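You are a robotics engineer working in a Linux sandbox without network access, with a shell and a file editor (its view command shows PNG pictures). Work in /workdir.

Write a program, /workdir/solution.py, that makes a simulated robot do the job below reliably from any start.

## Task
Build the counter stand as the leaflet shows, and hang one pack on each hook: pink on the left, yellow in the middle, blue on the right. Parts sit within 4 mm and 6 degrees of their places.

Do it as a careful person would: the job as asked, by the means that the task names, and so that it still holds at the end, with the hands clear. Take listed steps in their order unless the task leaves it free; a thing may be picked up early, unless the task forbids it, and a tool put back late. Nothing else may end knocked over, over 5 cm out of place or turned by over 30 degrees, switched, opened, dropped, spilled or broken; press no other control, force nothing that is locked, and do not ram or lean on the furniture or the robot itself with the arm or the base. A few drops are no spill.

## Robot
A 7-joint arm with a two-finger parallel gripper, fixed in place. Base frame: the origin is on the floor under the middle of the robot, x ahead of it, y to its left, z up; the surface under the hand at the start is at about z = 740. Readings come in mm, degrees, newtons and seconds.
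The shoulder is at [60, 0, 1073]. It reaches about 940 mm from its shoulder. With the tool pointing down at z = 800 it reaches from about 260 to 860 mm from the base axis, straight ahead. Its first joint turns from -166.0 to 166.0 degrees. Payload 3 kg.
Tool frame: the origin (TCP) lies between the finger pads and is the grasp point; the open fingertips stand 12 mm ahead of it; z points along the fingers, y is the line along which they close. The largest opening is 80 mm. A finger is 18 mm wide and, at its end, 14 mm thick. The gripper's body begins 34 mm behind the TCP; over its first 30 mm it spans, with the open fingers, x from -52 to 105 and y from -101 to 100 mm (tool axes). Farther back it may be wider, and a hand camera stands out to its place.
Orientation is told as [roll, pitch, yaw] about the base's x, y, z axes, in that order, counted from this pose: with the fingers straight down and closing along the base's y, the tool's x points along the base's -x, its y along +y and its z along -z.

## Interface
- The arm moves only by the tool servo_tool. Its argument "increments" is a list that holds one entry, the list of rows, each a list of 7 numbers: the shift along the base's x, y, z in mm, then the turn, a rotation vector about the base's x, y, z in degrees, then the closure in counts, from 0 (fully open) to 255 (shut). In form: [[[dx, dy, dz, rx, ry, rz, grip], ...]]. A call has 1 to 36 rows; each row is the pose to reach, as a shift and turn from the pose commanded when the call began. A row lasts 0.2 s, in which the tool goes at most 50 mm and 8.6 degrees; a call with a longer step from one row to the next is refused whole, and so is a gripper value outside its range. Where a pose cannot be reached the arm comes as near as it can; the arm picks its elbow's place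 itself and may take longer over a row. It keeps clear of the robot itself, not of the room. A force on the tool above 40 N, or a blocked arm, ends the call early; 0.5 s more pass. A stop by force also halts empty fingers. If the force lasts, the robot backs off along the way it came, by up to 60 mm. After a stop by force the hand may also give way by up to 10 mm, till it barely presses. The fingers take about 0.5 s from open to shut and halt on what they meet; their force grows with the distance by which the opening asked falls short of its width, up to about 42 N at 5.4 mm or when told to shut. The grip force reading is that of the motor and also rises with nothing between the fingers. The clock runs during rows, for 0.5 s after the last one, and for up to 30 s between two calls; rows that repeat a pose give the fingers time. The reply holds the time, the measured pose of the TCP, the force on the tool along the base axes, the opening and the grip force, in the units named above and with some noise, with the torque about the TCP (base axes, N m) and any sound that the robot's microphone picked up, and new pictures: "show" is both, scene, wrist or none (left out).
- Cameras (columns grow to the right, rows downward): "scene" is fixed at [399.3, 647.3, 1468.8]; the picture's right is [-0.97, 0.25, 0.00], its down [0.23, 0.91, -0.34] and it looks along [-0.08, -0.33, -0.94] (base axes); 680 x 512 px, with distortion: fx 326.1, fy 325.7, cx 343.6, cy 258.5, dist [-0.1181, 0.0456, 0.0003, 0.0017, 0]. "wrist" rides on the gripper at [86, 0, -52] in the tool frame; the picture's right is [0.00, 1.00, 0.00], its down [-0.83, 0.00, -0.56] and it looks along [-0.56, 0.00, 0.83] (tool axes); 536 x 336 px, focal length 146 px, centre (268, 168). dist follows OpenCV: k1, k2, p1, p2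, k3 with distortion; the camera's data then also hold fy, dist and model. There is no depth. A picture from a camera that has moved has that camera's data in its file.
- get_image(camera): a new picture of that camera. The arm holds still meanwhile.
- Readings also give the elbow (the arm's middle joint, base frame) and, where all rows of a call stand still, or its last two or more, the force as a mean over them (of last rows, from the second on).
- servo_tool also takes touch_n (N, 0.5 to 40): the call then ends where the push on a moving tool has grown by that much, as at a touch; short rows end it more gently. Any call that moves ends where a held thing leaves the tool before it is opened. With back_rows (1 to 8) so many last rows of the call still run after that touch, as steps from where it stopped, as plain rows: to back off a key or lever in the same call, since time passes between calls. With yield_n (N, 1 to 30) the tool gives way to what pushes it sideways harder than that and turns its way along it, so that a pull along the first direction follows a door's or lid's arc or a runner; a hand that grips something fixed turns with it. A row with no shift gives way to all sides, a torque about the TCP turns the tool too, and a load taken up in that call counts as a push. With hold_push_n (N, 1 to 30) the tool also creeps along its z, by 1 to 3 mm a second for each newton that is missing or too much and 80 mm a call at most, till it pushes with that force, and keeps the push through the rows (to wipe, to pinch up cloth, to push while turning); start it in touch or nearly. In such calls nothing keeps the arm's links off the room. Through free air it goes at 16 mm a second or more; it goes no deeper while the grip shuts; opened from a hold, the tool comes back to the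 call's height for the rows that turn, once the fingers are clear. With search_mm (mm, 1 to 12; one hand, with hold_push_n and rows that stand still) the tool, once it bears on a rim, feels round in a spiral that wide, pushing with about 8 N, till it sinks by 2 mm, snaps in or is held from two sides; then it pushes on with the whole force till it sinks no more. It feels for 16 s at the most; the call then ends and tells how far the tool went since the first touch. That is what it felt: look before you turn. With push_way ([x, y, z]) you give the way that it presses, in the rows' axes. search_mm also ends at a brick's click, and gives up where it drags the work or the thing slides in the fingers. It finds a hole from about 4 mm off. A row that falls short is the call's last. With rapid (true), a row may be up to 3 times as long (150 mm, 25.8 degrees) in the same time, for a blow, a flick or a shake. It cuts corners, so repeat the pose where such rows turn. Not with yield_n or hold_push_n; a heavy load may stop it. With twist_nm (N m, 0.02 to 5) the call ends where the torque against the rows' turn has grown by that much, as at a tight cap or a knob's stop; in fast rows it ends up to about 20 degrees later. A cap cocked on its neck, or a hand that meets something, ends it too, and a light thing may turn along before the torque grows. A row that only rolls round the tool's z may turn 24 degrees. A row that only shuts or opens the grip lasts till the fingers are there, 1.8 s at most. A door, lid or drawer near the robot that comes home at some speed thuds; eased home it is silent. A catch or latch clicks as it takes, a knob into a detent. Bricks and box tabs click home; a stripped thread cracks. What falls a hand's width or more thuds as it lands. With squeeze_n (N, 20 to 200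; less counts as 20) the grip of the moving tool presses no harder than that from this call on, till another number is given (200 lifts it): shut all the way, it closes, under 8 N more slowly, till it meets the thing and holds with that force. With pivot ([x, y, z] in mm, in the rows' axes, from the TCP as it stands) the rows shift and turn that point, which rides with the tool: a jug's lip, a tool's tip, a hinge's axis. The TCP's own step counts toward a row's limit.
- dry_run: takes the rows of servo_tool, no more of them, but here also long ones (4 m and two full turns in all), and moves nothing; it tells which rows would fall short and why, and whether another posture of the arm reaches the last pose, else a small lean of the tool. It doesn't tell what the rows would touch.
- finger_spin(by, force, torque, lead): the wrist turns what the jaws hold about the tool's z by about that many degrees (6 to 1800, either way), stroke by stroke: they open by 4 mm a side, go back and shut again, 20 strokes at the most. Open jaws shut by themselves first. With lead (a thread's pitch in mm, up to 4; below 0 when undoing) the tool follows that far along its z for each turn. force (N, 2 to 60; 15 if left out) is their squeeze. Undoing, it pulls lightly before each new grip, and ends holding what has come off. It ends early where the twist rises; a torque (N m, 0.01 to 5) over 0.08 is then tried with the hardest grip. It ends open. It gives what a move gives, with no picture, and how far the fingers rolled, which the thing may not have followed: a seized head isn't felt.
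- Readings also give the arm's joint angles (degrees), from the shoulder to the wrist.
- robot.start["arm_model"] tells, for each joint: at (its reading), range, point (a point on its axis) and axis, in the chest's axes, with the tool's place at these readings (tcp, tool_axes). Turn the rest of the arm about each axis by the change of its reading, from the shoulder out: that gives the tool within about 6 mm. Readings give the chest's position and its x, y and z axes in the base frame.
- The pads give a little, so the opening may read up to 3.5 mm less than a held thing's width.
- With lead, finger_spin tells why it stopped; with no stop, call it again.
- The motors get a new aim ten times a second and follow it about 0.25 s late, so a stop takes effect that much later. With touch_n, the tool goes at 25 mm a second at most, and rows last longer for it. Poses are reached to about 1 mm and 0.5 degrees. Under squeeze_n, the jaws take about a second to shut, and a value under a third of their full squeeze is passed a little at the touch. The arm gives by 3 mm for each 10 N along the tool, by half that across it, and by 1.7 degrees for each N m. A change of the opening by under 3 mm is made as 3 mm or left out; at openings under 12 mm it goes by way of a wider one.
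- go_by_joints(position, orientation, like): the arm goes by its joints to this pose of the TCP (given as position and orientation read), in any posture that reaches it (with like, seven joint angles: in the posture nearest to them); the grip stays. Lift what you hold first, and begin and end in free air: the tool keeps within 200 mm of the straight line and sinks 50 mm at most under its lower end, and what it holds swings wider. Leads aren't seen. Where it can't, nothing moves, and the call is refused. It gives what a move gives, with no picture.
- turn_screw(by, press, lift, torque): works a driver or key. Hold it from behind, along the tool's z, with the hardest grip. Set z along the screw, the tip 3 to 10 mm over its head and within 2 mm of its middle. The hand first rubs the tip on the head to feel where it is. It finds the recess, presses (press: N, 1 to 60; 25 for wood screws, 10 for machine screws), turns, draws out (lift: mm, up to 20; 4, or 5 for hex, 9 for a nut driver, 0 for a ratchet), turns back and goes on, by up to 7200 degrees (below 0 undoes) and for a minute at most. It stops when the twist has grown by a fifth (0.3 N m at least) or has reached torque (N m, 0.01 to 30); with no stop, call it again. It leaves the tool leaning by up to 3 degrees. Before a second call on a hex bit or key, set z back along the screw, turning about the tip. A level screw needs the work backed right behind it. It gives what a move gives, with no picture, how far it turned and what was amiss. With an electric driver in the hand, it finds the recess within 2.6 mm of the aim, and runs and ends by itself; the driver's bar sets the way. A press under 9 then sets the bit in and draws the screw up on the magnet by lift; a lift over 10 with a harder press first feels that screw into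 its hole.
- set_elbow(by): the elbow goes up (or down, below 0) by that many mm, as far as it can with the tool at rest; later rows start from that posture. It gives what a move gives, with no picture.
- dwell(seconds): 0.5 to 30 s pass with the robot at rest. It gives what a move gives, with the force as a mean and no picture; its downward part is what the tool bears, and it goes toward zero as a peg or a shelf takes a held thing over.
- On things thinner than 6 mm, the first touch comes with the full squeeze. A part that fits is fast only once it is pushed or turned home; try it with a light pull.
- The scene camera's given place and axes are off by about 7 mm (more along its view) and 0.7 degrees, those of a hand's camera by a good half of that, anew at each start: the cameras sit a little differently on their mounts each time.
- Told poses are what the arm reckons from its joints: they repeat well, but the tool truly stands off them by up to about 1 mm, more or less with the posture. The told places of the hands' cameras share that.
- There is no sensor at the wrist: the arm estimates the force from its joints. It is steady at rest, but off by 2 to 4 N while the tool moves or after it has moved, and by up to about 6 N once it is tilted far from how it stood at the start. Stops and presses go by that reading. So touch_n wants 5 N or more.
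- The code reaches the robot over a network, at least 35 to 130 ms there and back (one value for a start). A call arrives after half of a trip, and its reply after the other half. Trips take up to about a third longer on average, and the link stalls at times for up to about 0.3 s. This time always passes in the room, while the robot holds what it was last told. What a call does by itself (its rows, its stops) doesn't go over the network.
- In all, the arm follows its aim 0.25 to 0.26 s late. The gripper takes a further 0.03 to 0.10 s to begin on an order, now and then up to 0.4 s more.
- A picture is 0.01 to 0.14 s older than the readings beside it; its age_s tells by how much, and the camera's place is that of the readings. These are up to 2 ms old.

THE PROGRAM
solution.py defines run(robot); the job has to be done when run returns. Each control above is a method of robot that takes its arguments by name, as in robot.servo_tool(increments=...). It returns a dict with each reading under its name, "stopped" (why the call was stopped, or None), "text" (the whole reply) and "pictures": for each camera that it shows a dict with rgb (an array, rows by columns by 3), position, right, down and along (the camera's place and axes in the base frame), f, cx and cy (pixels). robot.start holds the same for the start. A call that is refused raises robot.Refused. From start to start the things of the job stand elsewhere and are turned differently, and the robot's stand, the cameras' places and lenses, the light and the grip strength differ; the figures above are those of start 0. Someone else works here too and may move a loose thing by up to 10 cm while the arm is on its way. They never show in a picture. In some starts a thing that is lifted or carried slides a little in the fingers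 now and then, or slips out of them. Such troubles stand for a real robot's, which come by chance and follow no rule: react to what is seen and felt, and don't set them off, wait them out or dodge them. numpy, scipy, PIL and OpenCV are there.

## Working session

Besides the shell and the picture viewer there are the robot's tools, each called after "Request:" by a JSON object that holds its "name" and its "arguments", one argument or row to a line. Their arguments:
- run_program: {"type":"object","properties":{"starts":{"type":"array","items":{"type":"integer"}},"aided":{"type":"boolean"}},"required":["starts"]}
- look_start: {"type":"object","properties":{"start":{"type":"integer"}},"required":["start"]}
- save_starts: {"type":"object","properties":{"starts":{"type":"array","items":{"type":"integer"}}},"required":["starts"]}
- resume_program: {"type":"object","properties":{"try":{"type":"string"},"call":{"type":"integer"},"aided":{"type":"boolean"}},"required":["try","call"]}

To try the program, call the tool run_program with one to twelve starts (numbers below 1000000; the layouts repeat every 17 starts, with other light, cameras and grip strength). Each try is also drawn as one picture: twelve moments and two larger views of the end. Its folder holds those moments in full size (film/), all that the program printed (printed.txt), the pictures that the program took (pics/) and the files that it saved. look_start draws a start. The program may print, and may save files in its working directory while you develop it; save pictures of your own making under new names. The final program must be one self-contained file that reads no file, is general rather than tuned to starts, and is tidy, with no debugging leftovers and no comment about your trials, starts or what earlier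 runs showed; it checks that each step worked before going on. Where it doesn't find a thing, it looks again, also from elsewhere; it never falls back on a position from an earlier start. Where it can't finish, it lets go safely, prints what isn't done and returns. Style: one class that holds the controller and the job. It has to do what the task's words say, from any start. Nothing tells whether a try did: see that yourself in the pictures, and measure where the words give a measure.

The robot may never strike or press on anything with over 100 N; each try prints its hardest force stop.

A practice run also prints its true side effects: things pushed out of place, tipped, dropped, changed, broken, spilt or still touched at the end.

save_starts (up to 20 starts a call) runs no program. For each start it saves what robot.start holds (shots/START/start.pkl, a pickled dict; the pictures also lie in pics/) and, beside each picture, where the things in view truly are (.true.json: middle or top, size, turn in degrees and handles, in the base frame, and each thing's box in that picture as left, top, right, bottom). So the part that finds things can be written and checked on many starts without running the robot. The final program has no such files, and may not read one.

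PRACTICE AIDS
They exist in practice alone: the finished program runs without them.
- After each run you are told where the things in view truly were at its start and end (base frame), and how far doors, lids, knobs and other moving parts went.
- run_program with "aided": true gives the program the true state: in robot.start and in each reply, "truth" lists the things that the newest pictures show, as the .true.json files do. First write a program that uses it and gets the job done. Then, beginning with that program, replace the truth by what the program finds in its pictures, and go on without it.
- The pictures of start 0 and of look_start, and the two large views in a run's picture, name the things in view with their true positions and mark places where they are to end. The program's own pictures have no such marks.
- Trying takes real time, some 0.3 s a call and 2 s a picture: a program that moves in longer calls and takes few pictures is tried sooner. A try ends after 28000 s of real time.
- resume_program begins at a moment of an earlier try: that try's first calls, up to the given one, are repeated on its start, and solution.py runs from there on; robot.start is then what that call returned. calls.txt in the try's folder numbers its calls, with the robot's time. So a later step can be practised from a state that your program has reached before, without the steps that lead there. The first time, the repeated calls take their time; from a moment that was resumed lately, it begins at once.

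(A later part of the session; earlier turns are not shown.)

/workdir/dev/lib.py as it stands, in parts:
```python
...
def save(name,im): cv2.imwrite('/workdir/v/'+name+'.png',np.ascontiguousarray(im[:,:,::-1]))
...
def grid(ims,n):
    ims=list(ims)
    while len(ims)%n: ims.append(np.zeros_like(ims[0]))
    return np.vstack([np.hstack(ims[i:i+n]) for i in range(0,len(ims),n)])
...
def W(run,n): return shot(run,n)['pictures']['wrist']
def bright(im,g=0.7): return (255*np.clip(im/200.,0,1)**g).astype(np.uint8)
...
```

Request:
{"name": "run_program", "arguments": {
  "starts": [1,18],
  "aided": true
}}

```text
start 1: the program crashed; ended at 27 s after 11 calls; force stops 1, the hardest at 45 N; side effects: none; picture: runs/008_start1/film.png
truly, at the start (base frame, mm): stand upright middle [672.0, 247.0, 890.0], turned -45.0 degrees; stand upright middle [728.0, 191.0, 890.0], turned -45.0 degrees; notched bar middle [234.0, 496.0, 759.0], turned 45.0 degrees; display hook middle [586.0, 197.0, 781.0], turned -45.0 degrees; hair clip pack middle [546.0, 23.0, 794.0], turned -45.0 degrees; display hook middle [615.0, 169.0, 781.0], turned -45.0 degrees; hair band pack middle [602.0, -34.0, 794.0], turned -45.0 degrees; display hook middle [643.0, 141.0, 781.0], turned -45.0 degrees; hair pin pack middle [489.0, 79.0, 794.0], turned -45.0 degrees; notched bar middle [199.0, 531.0, 759.0], turned 45.0 degrees; display hook middle [671.0, 112.0, 781.0], turned -45.0 degrees; hair clip pack middle [643.0, 7.0, 794.0], turned -45.0 degrees; display hook middle [699.0, 84.0, 781.0], turned -45.0 degrees; hair band pack middle [530.0, 120.0, 794.0], turned -45.0 degrees; display hook middle [728.0, 56.0, 781.0], turned -45.0 degrees; hair pin pack middle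 [587.0, 64.0, 794.0], turned -45.0 degrees
truly, at the end (base frame, mm): stand upright middle [670.0, 245.0, 891.0], turned -45.0 degrees; stand upright middle [728.0, 191.0, 890.0], turned -45.0 degrees; notched bar middle [234.0, 496.0, 759.0], turned 45.0 degrees; display hook middle [586.0, 197.0, 781.0], turned -45.0 degrees; hair clip pack middle [546.0, 23.0, 794.0], turned -45.0 degrees; display hook middle [615.0, 169.0, 781.0], turned -45.0 degrees; hair band pack middle [602.0, -34.0, 794.0], turned -45.0 degrees; display hook middle [643.0, 141.0, 781.0], turned -45.0 degrees; hair pin pack middle [489.0, 79.0, 794.0], turned -45.0 degrees; notched bar middle [199.0, 531.0, 759.0], turned 45.0 degrees; display hook middle [671.0, 112.0, 781.0], turned -45.0 degrees; hair clip pack middle [643.0, 7.0, 794.0], turned -45.0 degrees; display hook middle [699.0, 84.0, 781.0], turned -45.0 degrees; hair band pack middle [530.0, 120.0, 794.0], turned -45.0 degrees; display hook middle [728.0, 56.0, 781.0], turned -45.0 degrees; hair pin pack middle [587.0, 64.0, 794.0], turned -45.0 degrees
.0, 13.8, 1374.0] | chest position: [0.2, 0.1, 1073.1] | chest axes: [[1.0, 0.0, 0.0], [0.0, 1.0, 0.0], [0.0, 0.0, 1.0]]
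GJ [650, 100, 1080] [0, 0, -45] [10, 20, 0, 95, 0, 65, 60] real 3.9
clock: 22.4 | position: [650.1, 99.7, 1079.5] | orientation: [-0.1, 0.0, -44.9] | ft_force: [-0.9, -0.2, 0.2] | ft_torque: [-0.18, 0.02, -0.16] | opening: 80.0 | finger_force: 0.0 | joint angles: [14.6, 8.4, -5.3, 106.6, 0.7, 65.2, 54.0] | elbow: [185.0, 25.1, 1374.1] | chest position: [0.2, 0.1, 1073.1] | chest axes: [[1.0, 0.0, 0.0], [0.0, 1.0, 0.0], [0.0, 0.0, 1.0]]
elbow -10 1.3 clock: 24.2 | position: [649.7, 100.2, 1079.9] | orientation: [0.0, 0.0, -45.0] | ft_force: [-0.1, -0.3, 0.9] | ft_torque: [-0.24, -0.05, -0.1] | opening: 80.0 | finger_force: 0.1 | joint angles: [62.5, 14.6, -57.3, 106.3, 13.4, 66.3, 45.5] | elbow: [178.0, 77.0, 1367.9] | chest position: [0.2, 0.2, 1073.1] | chest axes: [[1.0, 0.0, 0.0], [0.0, 1.0, 0.0], [0.0, 0.0, 1.0]]
elbow 10 1.4 clock: 25.6 | position: [649.6, 100.3, 1080.1] | orientation: [-0.1, 0.0, -44.9] | ft_force: [-0.1, -0.4, 0.4] | ft_torque: [-0.1, 0.04, -0.07] | opening: 80.0 | finger_force: 0.1 | joint angles: [40.2, 9.8, -32.4, 106.5, 5.7, 65.4, 50.7] | elbow: [181.9, 44.9, 1372.9] | chest position: [0.2, 0.1, 1073.1] | chest axes: [[1.0, 0.0, 0.0], [0.0, 1.0, 0.0], [0.0, 0.0, 1.0]]
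move [550. 300. 900.] err [ 50.  -80.4  90.2] [5.5, -0.8, -46.9] F [-0.9, -0.1, 0.0] open 80.0 stopped in row 6: the force on the tool passed its limit at 45 N (the readings are from after the stop); the commanded pose is now the measured one [46.9, 9.6, -25.6, 121.4, 7.6, 44.8, 63.5]
Traceback (most recent call last):
  File "solution.py", line 54, in run
    t=time.time(); a.last=robot.servo_tool(increments=[[[*map(float,e),*map(float,w),0]]]); print('corr',np.round(e,1),np.round(w,1),'->',np.round(np.array(a.last['position'])-tgt,1),a.last['orientation'],a.last['clock'],round(time.time()-t,2))
                          ~~~~~~~~~~~~~~~~^^^^^^^^^^^^^^^^^^^^^^^^^^^^^^^^^^^^^^^^^^^^^^^^
Refused: row 1 steps farther than a row can; nothing moved

start 18: the program crashed; ended at 28 s after 11 calls; force stops 1, the hardest at 55 N; side effects: none; picture: runs/008_start18/film.png
truly, at the start (base frame, mm): stand upright middle [672.0, 247.0, 890.0], turned -45.0 degrees; stand upright middle [728.0, 191.0, 890.0], turned -45.0 degrees; notched bar middle [234.0, 496.0, 759.0], turned 45.0 degrees; display hook middle [586.0, 197.0, 781.0], turned -45.0 degrees; hair clip pack middle [546.0, 23.0, 794.0], turned -45.0 degrees; display hook middle [615.0, 169.0, 781.0], turned -45.0 degrees; hair band pack middle [602.0, -34.0, 794.0], turned -45.0 degrees; display hook middle [643.0, 141.0, 781.0], turned -45.0 degrees; hair pin pack middle [489.0, 79.0, 794.0], turned -45.0 degrees; notched bar middle [199.0, 531.0, 759.0], turned 45.0 degrees; display hook middle [671.0, 113.0, 781.0], turned -45.0 degrees; hair clip pack middle [643.0, 7.0, 794.0], turned -45.0 degrees; display hook middle [699.0, 84.0, 781.0], turned -45.0 degrees; hair band pack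 middle [530.0, 120.0, 794.0], turned -45.0 degrees; display hook middle [728.0, 56.0, 781.0], turned -45.0 degrees; hair pin pack middle [587.0, 64.0, 794.0], turned -45.0 degrees
truly, at the end (base frame, mm): stand upright middle [669.0, 246.0, 891.0], turned -45.0 degrees; stand upright middle [728.0, 191.0, 890.0], turned -45.0 degrees; notched bar middle [234.0, 496.0, 759.0], turned 45.0 degrees; display hook middle [586.0, 197.0, 781.0], turned -45.0 degrees; hair clip pack middle [546.0, 23.0, 794.0], turned -45.0 degrees; display hook middle [615.0, 169.0, 781.0], turned -45.0 degrees; hair band pack middle [602.0, -34.0, 794.0], turned -45.0 degrees; display hook middle [643.0, 141.0, 781.0], turned -45.0 degrees; hair pin pack middle [489.0, 79.0, 794.0], turned -45.0 degrees; notched bar middle [199.0, 531.0, 759.0], turned 45.0 degrees; display hook middle [671.0, 113.0, 781.0], turned -45.0 degrees; hair clip pack middle [643.0, 7.0, 794.0], turned -45.0 degrees; display hook middle [699.0, 84.0, 781.0], turned -45.0 degrees; hair band pack middle [530.0, 120.0, 794.0], turned -45.0 degrees; display hook middle [728.0, 56.0, 781.0], turned -45.0 degrees; hair pin pack middle [587.0, 64.0, 794.0], turned -45.0 degrees
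74.1] | chest position: [0.0, -0.2, 1073.0] | chest axes: [[1.0, -0.0001, 0.0], [0.0001, 1.0, 0.0], [0.0, 0.0, 1.0]]
GJ [650, 100, 1080] [0, 0, -45] [10, 20, 0, 95, 0, 65, 60] real 4.3
clock: 22.9 | position: [649.8, 100.0, 1080.0] | orientation: [-0.1, 0.0, -44.9] | ft_force: [0.4, 0.2, 0.3] | ft_torque: [-0.13, 0.03, 0.02] | opening: 80.0 | finger_force: 0.1 | joint angles: [17.1, 8.4, -7.9, 106.5, 1.2, 65.2, 53.7] | elbow: [185.0, 27.1, 1374.0] | chest position: [0.0, -0.2, 1073.0] | chest axes: [[1.0, 0.0, 0.0], [0.0, 1.0, 0.0], [0.0, 0.0, 1.0]]
elbow -10 1.4 clock: 24.8 | position: [649.9, 100.7, 1079.8] | orientation: [0.0, 0.0, -44.8] | ft_force: [0.0, 1.3, -0.1] | ft_torque: [-0.08, -0.09, -0.09] | opening: 80.0 | finger_force: 0.0 | joint angles: [62.9, 14.8, -57.8, 106.2, 13.7, 66.4, 45.2] | elbow: [178.0, 78.0, 1367.0] | chest position: [0.0, 0.0, 1073.0] | chest axes: [[1.0, 0.0, 0.0], [0.0, 1.0, -0.0002], [0.0, 0.0002, 1.0]]
elbow 10 1.6 clock: 26.2 | position: [650.0, 99.9, 1080.1] | orientation: [-0.1, 0.0, -44.9] | ft_force: [1.8, -0.3, -1.3] | ft_torque: [-0.04, 0.22, 0.0] | opening: 80.0 | finger_force: 0.1 | joint angles: [40.6, 9.8, -32.9, 106.5, 5.8, 65.4, 50.6] | elbow: [182.0, 45.0, 1372.9] | chest position: [0.0, -0.2, 1073.0] | chest axes: [[1.0, 0.0, 0.0], [0.0, 1.0, 0.0], [0.0, 0.0, 1.0]]
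move [550. 300. 900.] err [ 48.1 -77.8  87.6] [6.3, -0.7, -47.3] F [0.9, 1.7, -1.2] open 80.0 stopped in row 6: the force on the tool passed its limit at 55 N (the readings are from after the stop); the commanded pose is now the measured one [47.4, 9.3, -25.8, 122.4, 8.2, 43.3, 63.7]
Traceback (most recent call last):
  File "solution.py", line 54, in run
    t=time.time(); a.last=robot.servo_tool(increments=[[[*map(float,e),*map(float,w),0]]]); print('corr',np.round(e,1),np.round(w,1),'->',np.round(np.array(a.last['position'])-tgt,1),a.last['orientation'],a.last['clock'],round(time.time()-t,2))
                          ~~~~~~~~~~~~~~~~^^^^^^^^^^^^^^^^^^^^^^^^^^^^^^^^^^^^^^^^^^^^^^^^
Refused: row 1 steps farther than a row can; nothing moved
```

```bash
cd /workdir/dev; ls -l --time-style=full-iso ../runs/008*/printed.txt ../runs/009*/printed.txt; cut -c1-330 ../runs/008*/printed.txt | sed 's/ft_torque[^|]*|//; s/chest.*//' | grep -v '^$' | head -34;  python3 -c "
from lib import *
save('a',grid([bright(W(8,n)['rgb'][::-1,::-1]) for n in (1,2,3)],3))"
```

```text
-rw-r--r-- 1 agent agent 4144 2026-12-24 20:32:56.467338109 +0000 ../runs/008_start1/printed.txt
-rw-r--r-- 1 agent agent 4154 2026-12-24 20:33:04.190269868 +0000 ../runs/008_start18/printed.txt
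move [ 400.  150. 1080.] err [ 0.3 -0.2 -0.1] [0.5, -64.9, 89.3] F [-0.4, -2.1, 0.0] open 80.0 None [54.1, -50.0, -52.6, 161.9, 37.3, 46.4, -105.1]
move [ 300.  150. 1080.] err [-0.1 -0.4  0.4] [0.1, -64.9, 129.7] F [2.3, -2.6, 0.2] open 80.0 None [61.1, -49.0, -58.0, 155.4, 21.3, 80.9, -113.9]
move [ 500.  300. 1080.] err [-0.5  0.3  0.4] [0.1, -64.9, 129.7] F [1.3, -2.1, 0.2] open 80.0 None [129.0, -34.3, -103.2, 115.1, 30.5, 75.6, -114.3]
GJ [450, 400, 1080] [0, 0, 45] [45, 0, 0, 115, 0, 65, 0] real 2.2
clock: 11.8 | position: [450.4, 399.6, 1079.9] | orientation: [0.0, 0.0, 44.9] | ft_force: [-0.7, 0.1, 1.3] |  opening: 80.0 | finger_force: 0.1 | joint angles: [56.4, 1.5, -10.8, 115.3, 0.4, 63.1, 0.5] | elbow: [122.0, 66.0, 1387.0] | 
GJ [450, 400, 1080] [0, 0, 45] [10, 0, 35, 115, 0, 65, 0] real 1.8
clock: 13.8 | position: [449.8, 400.1, 1080.0] | orientation: [0.1, 0.0, 45.0] | ft_force: [-0.4, 0.1, -0.5] |  opening: 80.0 | finger_force: 0.1 | joint angles: [30.5, 1.5, 15.3, 115.4, -0.4, 63.1, 1.1] | elbow: [124.9, 63.0, 1387.2] | 
GJ [650, 100, 1080] [0, 0, 135] [-10, 20, 20, 95, 0, 65, -120] real 2.7
clock: 17.5 | position: [650.0, 99.3, 1079.7] | orientation: [0.0, -0.3, 135.1] | ft_force: [0.0, 1.8, -0.1] |  opening: 80.0 | finger_force: 0.2 | joint angles: [-0.7, 8.5, 10.7, 106.5, -1.4, 65.3, -124.6] | elbow: [187.0, 13.8, 1374.0] | 
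GJ [650, 100, 1080] [0, 0, -45] [10, 20, 0, 95, 0, 65, 60] real 3.9
clock: 22.4 | position: [650.1, 99.7, 1079.5] | orientation: [-0.1, 0.0, -44.9] | ft_force: [-0.9, -0.2, 0.2] |  opening: 80.0 | finger_force: 0.0 | joint angles: [14.6, 8.4, -5.3, 106.6, 0.7, 65.2, 54.0] | elbow: [185.0, 25.1, 1374.1] | 
elbow -10 1.3 clock: 24.2 | position: [649.7, 100.2, 1079.9] | orientation: [0.0, 0.0, -45.0] | ft_force: [-0.1, -0.3, 0.9] |  opening: 80.0 | finger_force: 0.1 | joint angles: [62.5, 14.6, -57.3, 106.3, 13.4, 66.3, 45.5] | elbow: [178.0, 77.0, 1367.9] | 
elbow 10 1.4 clock: 25.6 | position: [649.6, 100.3, 1080.1] | orientation: [-0.1, 0.0, -44.9] | ft_force: [-0.1, -0.4, 0.4] |  opening: 80.0 | finger_force: 0.1 | joint angles: [40.2, 9.8, -32.4, 106.5, 5.7, 65.4, 50.7] | elbow: [181.9, 44.9, 1372.9] | 
move [550. 300. 900.] err [ 50.  -80.4  90.2] [5.5, -0.8, -46.9] F [-0.9, -0.1, 0.0] open 80.0 stopped in row 6: the force on the tool passed its limit at 45 N (the readings are from after the stop); the commanded pose is now the measured one [46.9, 9.6, -25.6, 121.4, 7.6, 44.8, 63.5]
Traceback (most recent call last):
  File "solution.py", line 54, in run
    t=time.time(); a.last=robot.servo_tool(increments=[[[*map(float,e),*map(float,w),0]]]); print('corr',np.round(e,1),np.round(w,1),'->',np.round(np.array(a.last['position'])-tgt,1),a.last['orientation'],a.last['clock'],round(time.time()-t,2))
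                          ~~~~~~~~~~~~~~~~^^^^^^^^^^^^^^^^^^^^^^^^^^^^^^^^^^^^^^^^^^^^^^^^
Refused: row 1 steps farther than a row can; nothing moved
move [ 400.  150. 1080.] err [ 0.1 -0.5 -0.2] [-0.3, -64.9, 90.0] F [2.1, -1.9, 2.2] open 80.0 None [42.4, -40.6, -41.4, 160.4, 50.2, 54.6, -114.6]
move [ 300.  150. 1080.] err [-0.3 -0.5 -0.6] [-0.2, -65.2, 130.3] F [2.9, -1.7, 0.3] open 80.0 None [49.4, -37.5, -47.3, 154.2, 30.5, 86.9, -124.5]
move [ 500.  300. 1080.] err [-0.1  0.1 -0.5] [-0.2, -65.2, 130.3] F [2.1, -3.2, 0.9] open 80.0 None [63.2, 19.5, -54.1, 110.6, 65.6, 105.9, -136.3]
GJ [450, 400, 1080] [0, 0, 45] [45, 0, 0, 115, 0, 65, 0] real 3.1
clock: 12.2 | position: [449.8, 400.0, 1080.6] | orientation: [0.0, 0.0, 44.9] | ft_force: [0.5, 0.6, -1.1] |  opening: 80.0 | finger_force: 0.0 | joint angles: [56.6, 1.5, -11.0, 115.3, 0.3, 63.2, 0.6] | elbow: [122.0, 65.9, 1386.9] | 
GJ [450, 400, 1080] [0, 0, 45] [10, 0, 35, 115, 0, 65, 0] real 1.9ls: cannot access '../runs/009*/printed.txt': No such file or directory
```

View /workdir/v/a.png

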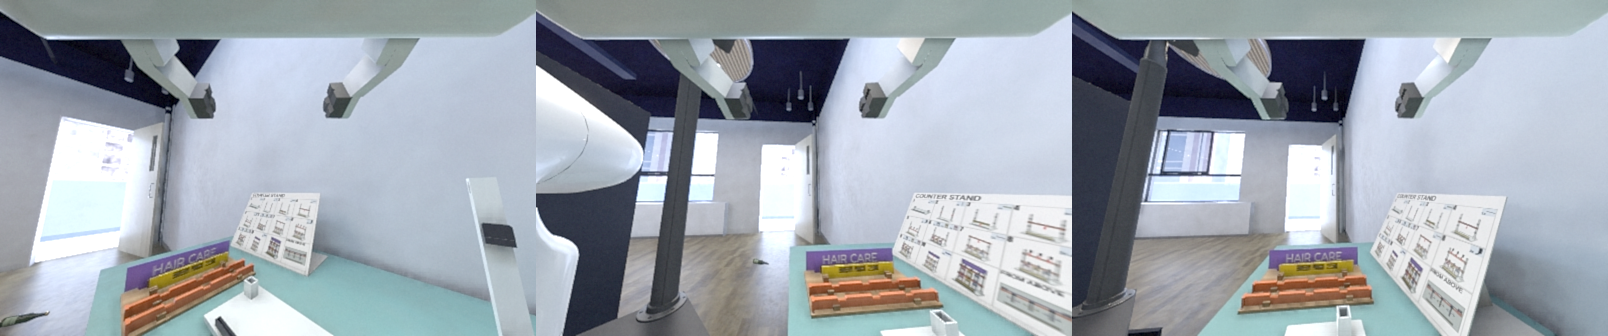

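```bash
cd /workdir; ls; ls dev runs; wc -l dev/*.py; cat dev/lib.py dev/arm.py
```

```text
dev
pics
runs
shots
solution.py
start0
v
dev:
all.pkl
arm.py
b1.pkl
b2.pkl
b3.pkl
ex1.py
ex2.py
ex_base.py
fitlib.py
lib.py
m_base.py
m_parts.py
t1.py
ub.pkl

runs:
002_start14
003_start4
004_start4
005_start4
006_start4
007_start4
008_start1
008_start18
   53 dev/arm.py
   27 dev/ex1.py
   77 dev/ex2.py
   32 dev/ex_base.py
  128 dev/fitlib.py
   53 dev/lib.py
   24 dev/m_base.py
   54 dev/m_parts.py
    8 dev/t1.py
  456 total
import pickle, json, cv2, numpy as np
def load_start(i): return pickle.load(open(f'/workdir/shots/{i}/start.pkl','rb'))
def load_pic(path):
    c=json.load(open(path.replace('.png','.json')))
    c={k:(np.array(v,float) if isinstance(v,list) else v) for k,v in c.items()}
    c['rgb']=cv2.imread(path)[:,:,::-1].copy()
    return c
def K(c): return np.array([[c['f'],0,c['cx']],[0,c.get('fy',c['f']),c['cy']],[0,0,1.]])
def Rc(c): return np.array([c['right'],c['down'],c['along']],float)
def proj(c,P):
    P=np.asarray(P,float); q=(P-c['position'])@Rc(c).T
    x=q[...,0]/q[...,2]; y=q[...,1]/q[...,2]
    if 'dist' in c:
        k1,k2,p1,p2,k3=c['dist']; r2=x*x+y*y; g=1+k1*r2+k2*r2*r2+k3*r2**3
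        x,y=x*g+2*p1*x*y+p2*(r2+2*x*x), y*g+p1*(r2+2*y*y)+2*p2*x*y
    return np.stack([c['f']*x+c['cx'],c.get('fy',c['f'])*y+c['cy']],-1)
def ray(c,uv):
    uv=np.asarray(uv,float).reshape(-1,1,2)
    n=cv2.undistortPoints(uv,K(c),np.array(c.get('dist',np.zeros(5)),float)).reshape(-1,2)
    d=np.c_[n,np.ones(len(n))]@Rc(c)
    return d/np.linalg.norm(d,axis=1,keepdims=True)
def onz(c,uv,z):
    d=ray(c,uv); return c['position']+d*((z-c['position'][2])/d[:,2])[:,None]
def onplane(c,uv,axis,v):
    d=ray(c,uv); return c['position']+d*((v-c['position'][axis])/d[:,axis])[:,None]
def tri(obs):
    A=np.zeros((3,3));b=np.zeros(3)
    for c,uv in obs:
        d=ray(c,uv)[0];M=np.eye(3)-np.outer(d,d);A+=M;b+=M@c['position']
    return np.linalg.solve(A,b)
def ortho(c,o,ex,ey,w,h,s=1.0,interp=cv2.INTER_CUBIC):
    u,v=np.meshgrid(np.arange(int(w*s))/s,np.arange(int(h*s))/s)
    P=np.asarray(o,float)+u[...,None]*np.asarray(ex,float)+v[...,None]*np.asarray(ey,float)
    uv=proj(c,P).astype(np.float32)
    return cv2.remap(c['rgb'],uv[...,0],uv[...,1],interp)
def save(name,im): cv2.imwrite('/workdir/v/'+name+'.png',np.ascontiguousarray(im[:,:,::-1]))
def big(im,k): return cv2.resize(im,None,fx=k,fy=k,interpolation=cv2.INTER_CUBIC)
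def grid(ims,n):
    ims=list(ims)
    while len(ims)%n: ims.append(np.zeros_like(ims[0]))
    return np.vstack([np.hstack(ims[i:i+n]) for i in range(0,len(ims),n)])
def shot(run,n):
    import glob
    d=glob.glob(f'/workdir/runs/{run:03d}_*')[0]
    return pickle.load(open(f'{d}/shot{n:03d}.pkl','rb'))
def W(run,n): return shot(run,n)['pictures']['wrist']
def bright(im,g=0.7): return (255*np.clip(im/200.,0,1)**g).astype(np.uint8)
def lab(im,t):
    im=np.ascontiguousarray(im); cv2.putText(im,str(t),(5,22),0,0.8,(255,255,0),2); return im
def crop(c,x,y,w,h,k,flip=True):
    im=c['rgb'][::-1,::-1] if flip else c['rgb']
    im=np.pad(im,((200,200),(200,200),(0,0)))
    return big(bright(im[y+200:y+h+200,x+200:x+w+200]),k)
from lib import *
from scipy.spatial.transform import Rotation as Rot
np.set_printoptions(precision=1,suppress=True,linewidth=160)
R0=np.diag([-1.,1.,-1.])
def rpy(r,p,y): return Rot.from_euler('xyz',[r,p,y],degrees=True).as_matrix()@R0
def rot(a,t):
    K=np.array([[0,-a[2],a[1]],[a[2],0,-a[0]],[-a[1],a[0],0]]); return np.eye(3)+np.sin(t)*K+(1-np.cos(t))*K@K
class Model:
    def __init__(s,st):
        m=st['arm_model']; c=np.array(st['chest position']); s.at=np.array(m['at']); s.P=np.array(m['point'])+c; s.A=np.array(m['axis']); s.A/=np.linalg.norm(s.A,axis=1,keepdims=True)
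        s.tcp=np.array(m['tcp'])+c; s.R=Rot.from_matrix(np.array(m['tool_axes']).T).as_matrix(); s.range=np.array(m['range'])
    def fk(s,q):
        R=np.eye(3); t=np.zeros(3); P=[];A=[]
        for i in range(7):
            P.append(R@s.P[i]+t); A.append(R@s.A[i]); r=rot(s.A[i],np.radians(q[i]-s.at[i]))
            t=R@(s.P[i]-r@s.P[i])+t; R=R@r
        return R@s.tcp+t,R@s.R,np.array(P),np.array(A)
    def step(s,q,p,R,W=np.ones(7)):
        for it in range(3):
            pc,Rc_,P,A=s.fk(q); J=np.vstack([np.cross(A,pc-P).T/1000,A.T]); e=np.r_[(p-pc)/1000,Rot.from_matrix(R@Rc_.T).as_rotvec()]
            JW=J*W; q=q+np.degrees(JW.T@np.linalg.solve(JW@J.T+1e-6*np.eye(6),e))
        return q
    def follow(s,q,p,R,W=np.ones(7),n=20):
        p0,Ra,_,_=s.fk(q); w=Rot.from_matrix(R@Ra.T).as_rotvec()
        for k in range(1,n+1): q=s.step(q,p0+(p-p0)*k/n,Rot.from_rotvec(w*k/n).as_matrix()@Ra,W)
        return q
    def spheres(s,q):
        p,R,P,A=s.fk(q); S=[]
        w=P[4]; z=A[4]; y=A[5]; x=np.cross(y,z)
        for a,b,c,r in [(0,55,0,55),(0,80,0,50),(0,0,-220,60),(0,0,-300,60),(0,0,-380,62),(0,45,-180,48),(0,70,-135,38),(0,85,-95,36),(0,90,-55,40)]: S.append([*(w+a*x+b*y+c*z),r])
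        t=R[:,2]; o=(p-207*t-w); o/=np.linalg.norm(o)
        for a,b,r in [(0,0,52),(44,0,50),(88,-35,48),(88,10,48),(88,55,47),(88,85,45)]: S.append([*(w+a*o+b*t),r])
        for c in [(0,-45,-125,26),(0,-75,-122,26),(0,60,-110,14),(0,95,-100,14)]: S.append([*(p+R@c[:3]),c[3]])
        return np.array(S)
if __name__=='__main__':
    M=Model(load_start(4)); 
    L=[shot(5,n) for n in range(1,40)]
    for a,b in zip(L[:-1],L[1:]):
        q=M.follow(np.array(a['joint angles']),np.array(b['position']),rpy(*b['orientation']))
        print(q-b['joint angles'],np.array(b['joint angles'])[[0,2]], M.fk(np.array(b['joint angles']))[0]-b['position'])
    from fitlib import box,overlay
    ims=[]
    for r,n in [(6,1),(6,2),(6,4),(7,3),(7,13),(7,18),(7,23),(6,6)]:
        o=shot(r,n); c=o['pictures']['scene']; im=bright(c['rgb']).copy(); q=np.array(o['joint angles'])
        for sp in M.spheres(q):
            d=sp[:3]-c['position']; D=np.linalg.norm(d); d/=D; u=np.cross(d,[0,0,1]); u/=np.linalg.norm(u); v=np.cross(d,u); an=np.linspace(0,6.283,40)[:,None]
            pts=sp[:3]+sp[3]/np.sqrt(max(.01,1-(sp[3]/D)**2))*(np.cos(an)*u+np.sin(an)*v)
            if ((pts-c['position'])@c['along']).min()>60: cv2.polylines(im,[proj(c,pts).astype(np.int32)],True,(255,0,0),1)
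        p,R,_,_=M.fk(q)
        for b in (box(-28,28,-101,101,-100,-34),box(-52,-28,-16,16,-92,-45),box(72,105,-15,15,-80,-42)):
            cv2.polylines(im,[cv2.convexHull(proj(c,b@R.T+p).astype(np.int32))],True,(0,255,0),1)
        ims.append(im[:400,:500])
    save('a',grid(ims,4))
```

```bash
cd /workdir; cat dev/fitlib.py dev/m_base.py dev/m_parts.py
```

```text
from lib import *
from scipy.spatial.transform import Rotation as Rot
from scipy.ndimage import map_coordinates
np.set_printoptions(precision=2,suppress=True,linewidth=160)
def prism(profile,axis,lo,hi):
    """profile in the two other axes (ascending order)"""
    pr=np.array(profile,float); n=len(pr); o=[a for a in range(3) if a!=axis]
    V=np.zeros((2*n,3)); V[:n,o]=pr; V[n:,o]=pr; V[:n,axis]=lo; V[n:,axis]=hi
    return V
def box(x0,x1,y0,y1,z0,z1): return prism([(x0,y0),(x1,y0),(x1,y1),(x0,y1)],2,z0,z1)
def planes(V):
    n=len(V)//2; c=V.mean(0); F=[(0,1,2),(n,n+1,n+2)]+[(i,(i+1)%n,n+i) for i in range(n)]
    out=[]
    for a,b,d in F:
        m=np.cross(V[b]-V[a],V[d]-V[a]); m/=np.linalg.norm(m)+1e-12
        if m@(c-V[a])>0: m=-m
        out.append([*m,m@V[a]])
    return np.array(out)
def inside(PL,P):
    r=np.zeros(P.shape[:-1],bool)
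    for p in PL: r|=((P@p[:,:3].T-p[:,3])<0).all(-1)
    return r
def hidden(PL,P,C):
    r=np.zeros(len(P),bool); D=C-P; L=np.linalg.norm(D,axis=1); D=D/L[:,None]
    for p in PL:
        a=P@p[:,:3].T-p[:,3]+0.05; b=D@p[:,:3].T
        b=np.where(np.abs(b)<1e-9,1e-9,b); t=-a/b
        t0=np.where(b<0,t,-1e9).max(1); t1=np.where(b>0,t,1e9).min(1)
        r|=(t1>np.maximum(t0,0))&(t0<L)
    return r
def samples(S,step):
    I=[];off=0
    for V in S:
        n=len(V)//2
        E=[(i,(i+1)%n) for i in range(n)]+[(n+i,n+(i+1)%n) for i in range(n)]+[(i,n+i) for i in range(n)]
        for a,b in E:
            L=np.linalg.norm(V[a]-V[b])
            if L<2.5: continue
            k=max(1,int(min(L/step,8+L/step/3)))
            for t in (np.arange(k)+.5)/k: I.append((off+a,off+b,t))
        off+=2*n
    I=np.array(I); a=I[:,0].astype(int); b=I[:,1].astype(int); t=I[:,2:]
    V=np.vstack(S); P=V[a]*(1-t)+V[b]*t; T=V[b]-V[a]; T/=np.linalg.norm(T,axis=1,keepdims=True)
    u=np.cross(T,[.31,.57,.76]); u/=np.linalg.norm(u,axis=1,keepdims=True); v=np.cross(T,u)
    an=np.arange(24)*np.pi/12+.05
    ring=P[:,None]+.15*(np.cos(an)[None,:,None]*u[:,None]+np.sin(an)[None,:,None]*v[:,None])
    k=inside([planes(s) for s in S],ring).sum(1)
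    ok=(k!=12)&(k<23)
    return a[ok],b[ok],t[ok]
def hand_mask(opening=80):
    m=np.zeros((336,536),np.uint8); m[283:]=1
    s=(80-opening)/2*1.55
    for sg in (1,-1):
        pts=np.array([(45-s,205),(85-s,205),(155-s*1.2,283),(70-s*1.2,290),(45-s,250)],float); pts[:,0]=268+sg*pts[:,0]
        cv2.fillPoly(m,[pts.astype(np.int32)],1)
    return m
def corrected(c,d):
    R=Rc(c); U,_,Vt=np.linalg.svd(R); R=U@Vt
    R2=Rot.from_rotvec(np.radians(d[3:6])).as_matrix().T@R
    o=dict(c); o['position']=c['position']+d[:3]@R; o['right'],o['down'],o['along']=R2
    o['cx']=c['cx']-.5+(d[6] if len(d)>6 else 0); o['cy']=c['cy']-.5+(d[7] if len(d)>6 else 0)
    if len(d)>8: o['f']=c['f']+d[8]
    return o
def find_edges(img,uv,n,rng,minc=4.):
    s=np.arange(-rng-1.5,rng+1.51,.5); t=np.stack([-n[:,1],n[:,0]],1)
    pr=0
    for k in (-1,0,1):
        q=(uv[:,None]+s[None,:,None]*n[:,None]+k*t[:,None]).astype(np.float32)
        pr=pr+cv2.remap(img,q[...,0],q[...,1],cv2.INTER_CUBIC,borderMode=cv2.BORDER_REPLICATE)/3
    g=np.linalg.norm(pr[:,2:]-pr[:,:-2],axis=2); s=s[1:-1]
    pk=(g[:,1:-1]>=g[:,:-2])&(g[:,1:-1]>g[:,2:])
    sc=np.where(pk,np.sqrt(g[:,1:-1])*np.exp(-.5*(s[1:-1]/(rng*.7))**2)*(g[:,1:-1]>minc),0)
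    j=sc.argmax(1)+1; i=np.arange(len(j)); a,b,c=g[i,j-1],g[i,j],g[i,j+1]
    off=s[j]+.5*np.clip(.5*(a-c)/(a-2*b+c-1e-9),-1,1)
    return off,np.where(sc.max(1)>0,b,0)
def visible(S,smp,c,mask,occ=(),sep=0):
    a,b,t=smp; V=np.vstack(S); P=V[a]*(1-t)+V[b]*t; T=V[b]-V[a]; T/=np.linalg.norm(T,axis=1,keepdims=True)
    dep=(P-c['position'])@c['along']; uv=proj(c,P); H,Wd=mask.shape
    ok=(dep>15)&(uv[:,0]>4)&(uv[:,0]<Wd-5)&(uv[:,1]>4)&(uv[:,1]<H-5)
    i=np.where(ok)[0]; i=i[mask[uv[i,1].astype(int),uv[i,0].astype(int)]==0]
    i=i[~hidden([planes(s) for s in list(S)+list(occ)],P[i],c['position'])]
    d=proj(c,P[i]+T[i]*.5)-uv[i]; L=np.linalg.norm(d,axis=1); k=L>.08
    i=i[k]; d=d[k]/L[k,None]
    return i,uv[i],np.stack([-d[:,1],d[:,0]],1)
def fit(model,p0,free,pics,d,free_d=(),rngs=(4,3,2,1.5,1.5),step=2.5,occ=(),per=0,verbose=True,mask=None,prior=3.):
    """model(p dict)->solids. returns p,d"""
    p=dict(p0); d=np.array(d,float); mask=hand_mask() if mask is None else mask
    imgs=[c['rgb'].astype(np.float32) for c in pics]; e=np.zeros((len(pics),3))
    def cam(k,d,e):
        c=corrected(pics[k],d); c['position']=c['position']+e[k]; return c
    for rng in rngs:
        S=model(p); smp=samples(S,step); obs=[]
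        for k in range(len(pics)):
            i,uv,n=visible(S,smp,cam(k,d,e),mask,occ)
            if len(i)==0: obs.append((i,uv,n,np.zeros(0))); continue
            off,g=find_edges(imgs[k],uv,n,rng); ok=g>0
            obs.append((i[ok],(uv+off[:,None]*n)[ok],n[ok],np.minimum(g[ok]/25,1)))
        def unpack(x):
            q=dict(p); q.update(zip(free,x[:len(free)])); dd=d.copy(); dd[list(free_d)]=x[len(free):len(free)+len(free_d)]
            return q,dd,(x[len(free)+len(free_d):].reshape(-1,3) if per else e)
        def res(x):
            q,dd,ee=unpack(x); V=np.vstack(model(q)); a,b,t=smp; P=V[a]*(1-t)+V[b]*t
            return np.concatenate([((proj(cam(k,dd,ee),P[i])-uv)*n).sum(1) for k,(i,uv,n,w) in enumerate(obs)])
        x=np.r_[[p[f] for f in free],d[list(free_d)],e.ravel() if per else []]; w0=np.concatenate([o[3] for o in obs])
        x0=np.r_[[p0[f] for f in free],d[list(free_d)],np.zeros(e.size) if per else []]
        pw=np.r_[np.full(len(free),1/prior**2),np.full(len(free_d),.01),np.full(e.size if per else 0,10/max(per,1e-9)**2)]
        r=res(x); J=np.stack([(res(x+np.eye(len(x))[j]*.02)-r)/.02 for j in range(len(x))],1); dx=np.zeros(len(x))
        for it in range(8):
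            rr=r+J@dx; w=w0/(1+(rr/(rng*.25))**2)
            A=J.T@(J*w[:,None])+np.diag(pw); dx=-np.linalg.solve(A,J.T@(w*r)+pw*(x-x0))
        x=x+dx; p,d,e=unpack(x)
    if verbose:
        sd=np.sqrt(np.diag(np.linalg.inv(A)))
        print('n',len(r),'med res',np.median(np.abs(rr)).round(3)); print(' '.join(f'{f}={p[f]:.2f}({sd[j]:.2f})' for j,f in enumerate(free))); print('d',d)
        if per: print('per-view',e.T)
    return p,d,e
def overlay(S,c,k=4,roi=None,occ=(),step=1.):
    i,uv,n=visible(S,samples_dense(S,step),c,np.zeros(c['rgb'].shape[:2],np.uint8),occ)
    if roi is None:
        lo=uv.min(0)-8; hi=uv.max(0)+8; roi=(int(lo[0]),int(lo[1]),int(hi[0]-lo[0]),int(hi[1]-lo[1]))
    x,y,w,h=roi; im=crop(c,x,y,w,h,k,False).copy()
    for u in (uv-[x,y]+.5)*k-.5: cv2.circle(im,(int(u[0]*16),int(u[1]*16)),14,(255,0,0),-1,cv2.LINE_AA,4)
    return im[::-1,::-1]
def samples_dense(S,step): return samples(S,step)
def around(S,c,P,w,h,k,occ=(),step=1.):
    u=proj(c,np.array(P,float)); return overlay(S,c,k,(int(u[0]-w/2),int(u[1]-h/2),w,h),occ,step)
def place(S,x,y,z,yaw=0,rx=0,ry=0):
    R=Rot.from_euler('xyz',[rx,ry,yaw],degrees=True).as_matrix(); return [s@R.T+[x,y,z] for s in S]
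from fitlib import *
def base(p):
    S=[box(p['x0'],p['x1'],-p['W'],p['W'],p['zb'],p['zt'])]
    for s in (1,-1):
        y=s*p['sy']; a,b,t=p['a'],p['b'],p['st']; ai,bi,ch,cw=p['ai'],p['bi'],p['ch'],p['cw']
        for q in (1,-1):
            S.append(prism([(q*a,p['zt']),(q*a,t),(q*(ai+cw),t),(q*ai,t-ch),(q*ai,p['zt'])],1,y-b,y+b))
            S.append(prism([(y+q*b,p['zt']),(y+q*b,t),(y+q*(bi+cw),t),(y+q*bi,t-ch),(y+q*bi,p['zt'])],0,-ai,ai))
    cx,co,ci,ct=p['cx'],p['co'],p['ci'],p['ct']
    for q in (1,-1):
        S.append(prism([(cx+q*co,p['zt']),(cx+q*co,ct),(cx+q*(ci+p['ccw']),ct),(cx+q*ci,ct-p['cch']),(cx+q*ci,p['zt'])],1,-p['cl'],p['cl']))
        S.append(box(cx-ci,cx+ci,*sorted((q*p['cl'],q*p['cli'])),p['zt'],p['cet']))
    return place(S,p['X'],p['Y'],0,p['yaw'])
if __name__=='__main__':
    f=lambda u,v:(535-u,335-v)
    a,b,c,d=W(5,5),W(5,6),W(5,7),W(5,10)
    print(tri([(a,f(161,262)),(b,f(688-536,236)),(c,f(1295-1072,275)),(d,f(716-536,515-336))]))
    print(tri([(a,f(386,263)),(b,f(933-536,237))]))
    print(tri([(a,f(353,175)),(b,f(927-536,128))]))
    print(tri([(a,f(191,175)),(b,f(693-536,127)),(c,f(1299-1072,96))]))
    e=W(5,8); g=W(5,9)
    z=lambda x,y,u,v,i:f(x+(u-495*(i%4))/4.5-.5,y+(v-405*(i//4))/4.5-.5)
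    print('sock',tri([(e,z(230,110,131,86,0)),(c,f(1298-1072,108))]),tri([(e,z(230,110,327,88,0)),(c,f(1344-1072,108))]),tri([(e,z(230,110,346,220,0)),(c,f(1343-1072,141))]))
    print('chan',tri([(d,z(215,120,1607,131,3)),(g,z(230,195,148,530,4))]),tri([(d,z(215,120,1602,200,3)),(g,z(230,195,146,640,4))]))
from fitlib import *
_,d=pickle.load(open('b3.pkl','rb'))
C=lambda n:corrected(W(5,n),d)
def upr(p):
    a,b=p['a'],p['b']; t=p['t']; sz=p['sz']; si=p['si']
    S=[box(-a,a,-b,b,748,sz)]
    for q in (1,-1): S.append(prism([(q*a,sz),(q*a,t),(q*(si+p['cw']),t),(q*si,t-p['ch']),(q*si,sz)],1,-b,b))
    for z in (p['z1'],p['z2']):
        S.append(box(-a-p['g']-p['w'],-a,-b,b,z-p['f'],z))
        x=-a-p['g']
        S.append(prism([(x-p['w'],z),(x-p['w'],z+p['h']),(x-p['lw'],z+p['h']),(x,z+p['h']-p['lh']),(x,z)],1,-b,b))
    return S
def holder(p):
    return [box(-p['hx'],p['hx'],-p['hy'],p['hy'],748,p['hz'])]
def two(p): return place(upr(p)+holder(p),p['X'],p['Y'],0,0)+place(upr(p)+holder(p),p['X2'],p['Y2'],0)+[box(p['px0'],p['px1'],p['py0'],p['py1'],740,748)]
def bar(p):
    t,L,h=p['t'],p['L'],p['h']; n=p['nw']; s=p['ns']; zn=p['zn']; c=p['nc']
    S=[box(-L+p['e'],L-p['e'],-t,t,0,zn)]
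    for a,b,ca,cb in ((-L+p['e'],-s-n,0,c),(-s+n,-n,c,c),(n,s-n,c,c),(s+n,L-p['e'],c,0)):
        S.append(prism([(a,zn),(b,zn),(b-cb,h),(a+ca,h)],1,-t,t))
    for q in (1,-1): S.append(box(*sorted((q*L,q*(L-p['e']))),-p['ew'],p['ew'],0,h))
    return S
def bars(p): return place(bar(p),p['X'],p['Y'],p['Z'])+place(bar(p),p['X2'],p['Y2'],p['Z'])
def hook(p):
    w=p['w']; g=p['g']; f=p['f']; bk=p['bk']; r=p['r']
    S=[box(-g-f,g+bk,-w,w,0,p['top']),box(-g-f,-g,-w,w,p['zf'],0),box(g,g+bk,-w,w,p['zb'],0)]
    S.append(box(p['xa'],-g-f,-r,r,p['za']-p['ta'],p['za']))
    S.append(prism([(p['xa'],p['za']),(p['xa'],p['za']-p['ta']),(p['xt'],p['zt']-p['tt']),(p['xt']+p['tx'],p['zt'])],1,-r,r))
    return S
def hooks(p):
    S=[]
    for k in range(6): S+=place(hook(p),p['X'],p['Y']-40*k,p['Z'],0,0,p['ry'])
    S.append(box(p['X']-p['rw'],p['X']+p['rw'],p['ry0'],p['ry1'],748,p['rz']))
    S.append(box(p['px0'],p['px1'],p['py0'],p['py1'],740,748))
    return S
def bar(p):
    t,L,h=p['t'],p['L'],p['h']; n=p['nw']; s=p['ns']; zn=p['zn']; c=p['nc']; zc=p['zc']; zk=p['zk']
    S=[prism([(-t,0),(t,0),(t,zc),(p['tc'],zn),(-p['tc'],zn),(-t,zc)],0,-L+p['e'],L-p['e'])]
    for a,b,ca,cb in ((-L+p['e'],-s-n,0,c),(-s+n,-n,c,c),(n,s-n,c,c),(s+n,L-p['e'],c,0)):
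        S.append(prism([(a,1),(b,1),(b,zk),(b-cb,h),(a+ca,h),(a,zk)],1,-t,t))
    for q in (1,-1): S.append(box(*sorted((q*L,q*(L-p['e']))),-p['ew'],p['ew'],0,h))
    return S
def pack(p):
    t,w,h=p['t'],p['w'],p['h']; a=p['hw']
    return [box(-t,t,-w,w,0,p['h0']),box(-t,t,-w,-a,p['h0'],p['h1']),box(-t,t,a,w,p['h0'],p['h1']),box(-t,t,-w,w,p['h1'],h)]
def packs(p):
    S=[]
    for i,(x,y) in enumerate([(402,-390),(402,-470),(402,-550),(460,-470),(460,-550)]):
        S+=place(pack(p),x+p[f'x{i}'],y+p[f'y{i}'],748,0,0,p[f'r{i}'])
    for x in (402,460):
        for q in (1,-1): S.append(box(*sorted((x+q*p['ri'],x+q*p['ro'])),-585,-355,748,p['rz']))
    return S
def cards(p):
    return place([box(-p['sl'],p['sl'],-p['st'],p['st'],0,p['sh'])],p['sx'],p['sy'],748,p['sa'],p['sr'])+place([box(-p['hl'],p['hl'],-p['ht'],p['ht'],0,p['hh'])],p['hx'],p['hy'],748,p['ha'],p['hr'])
```

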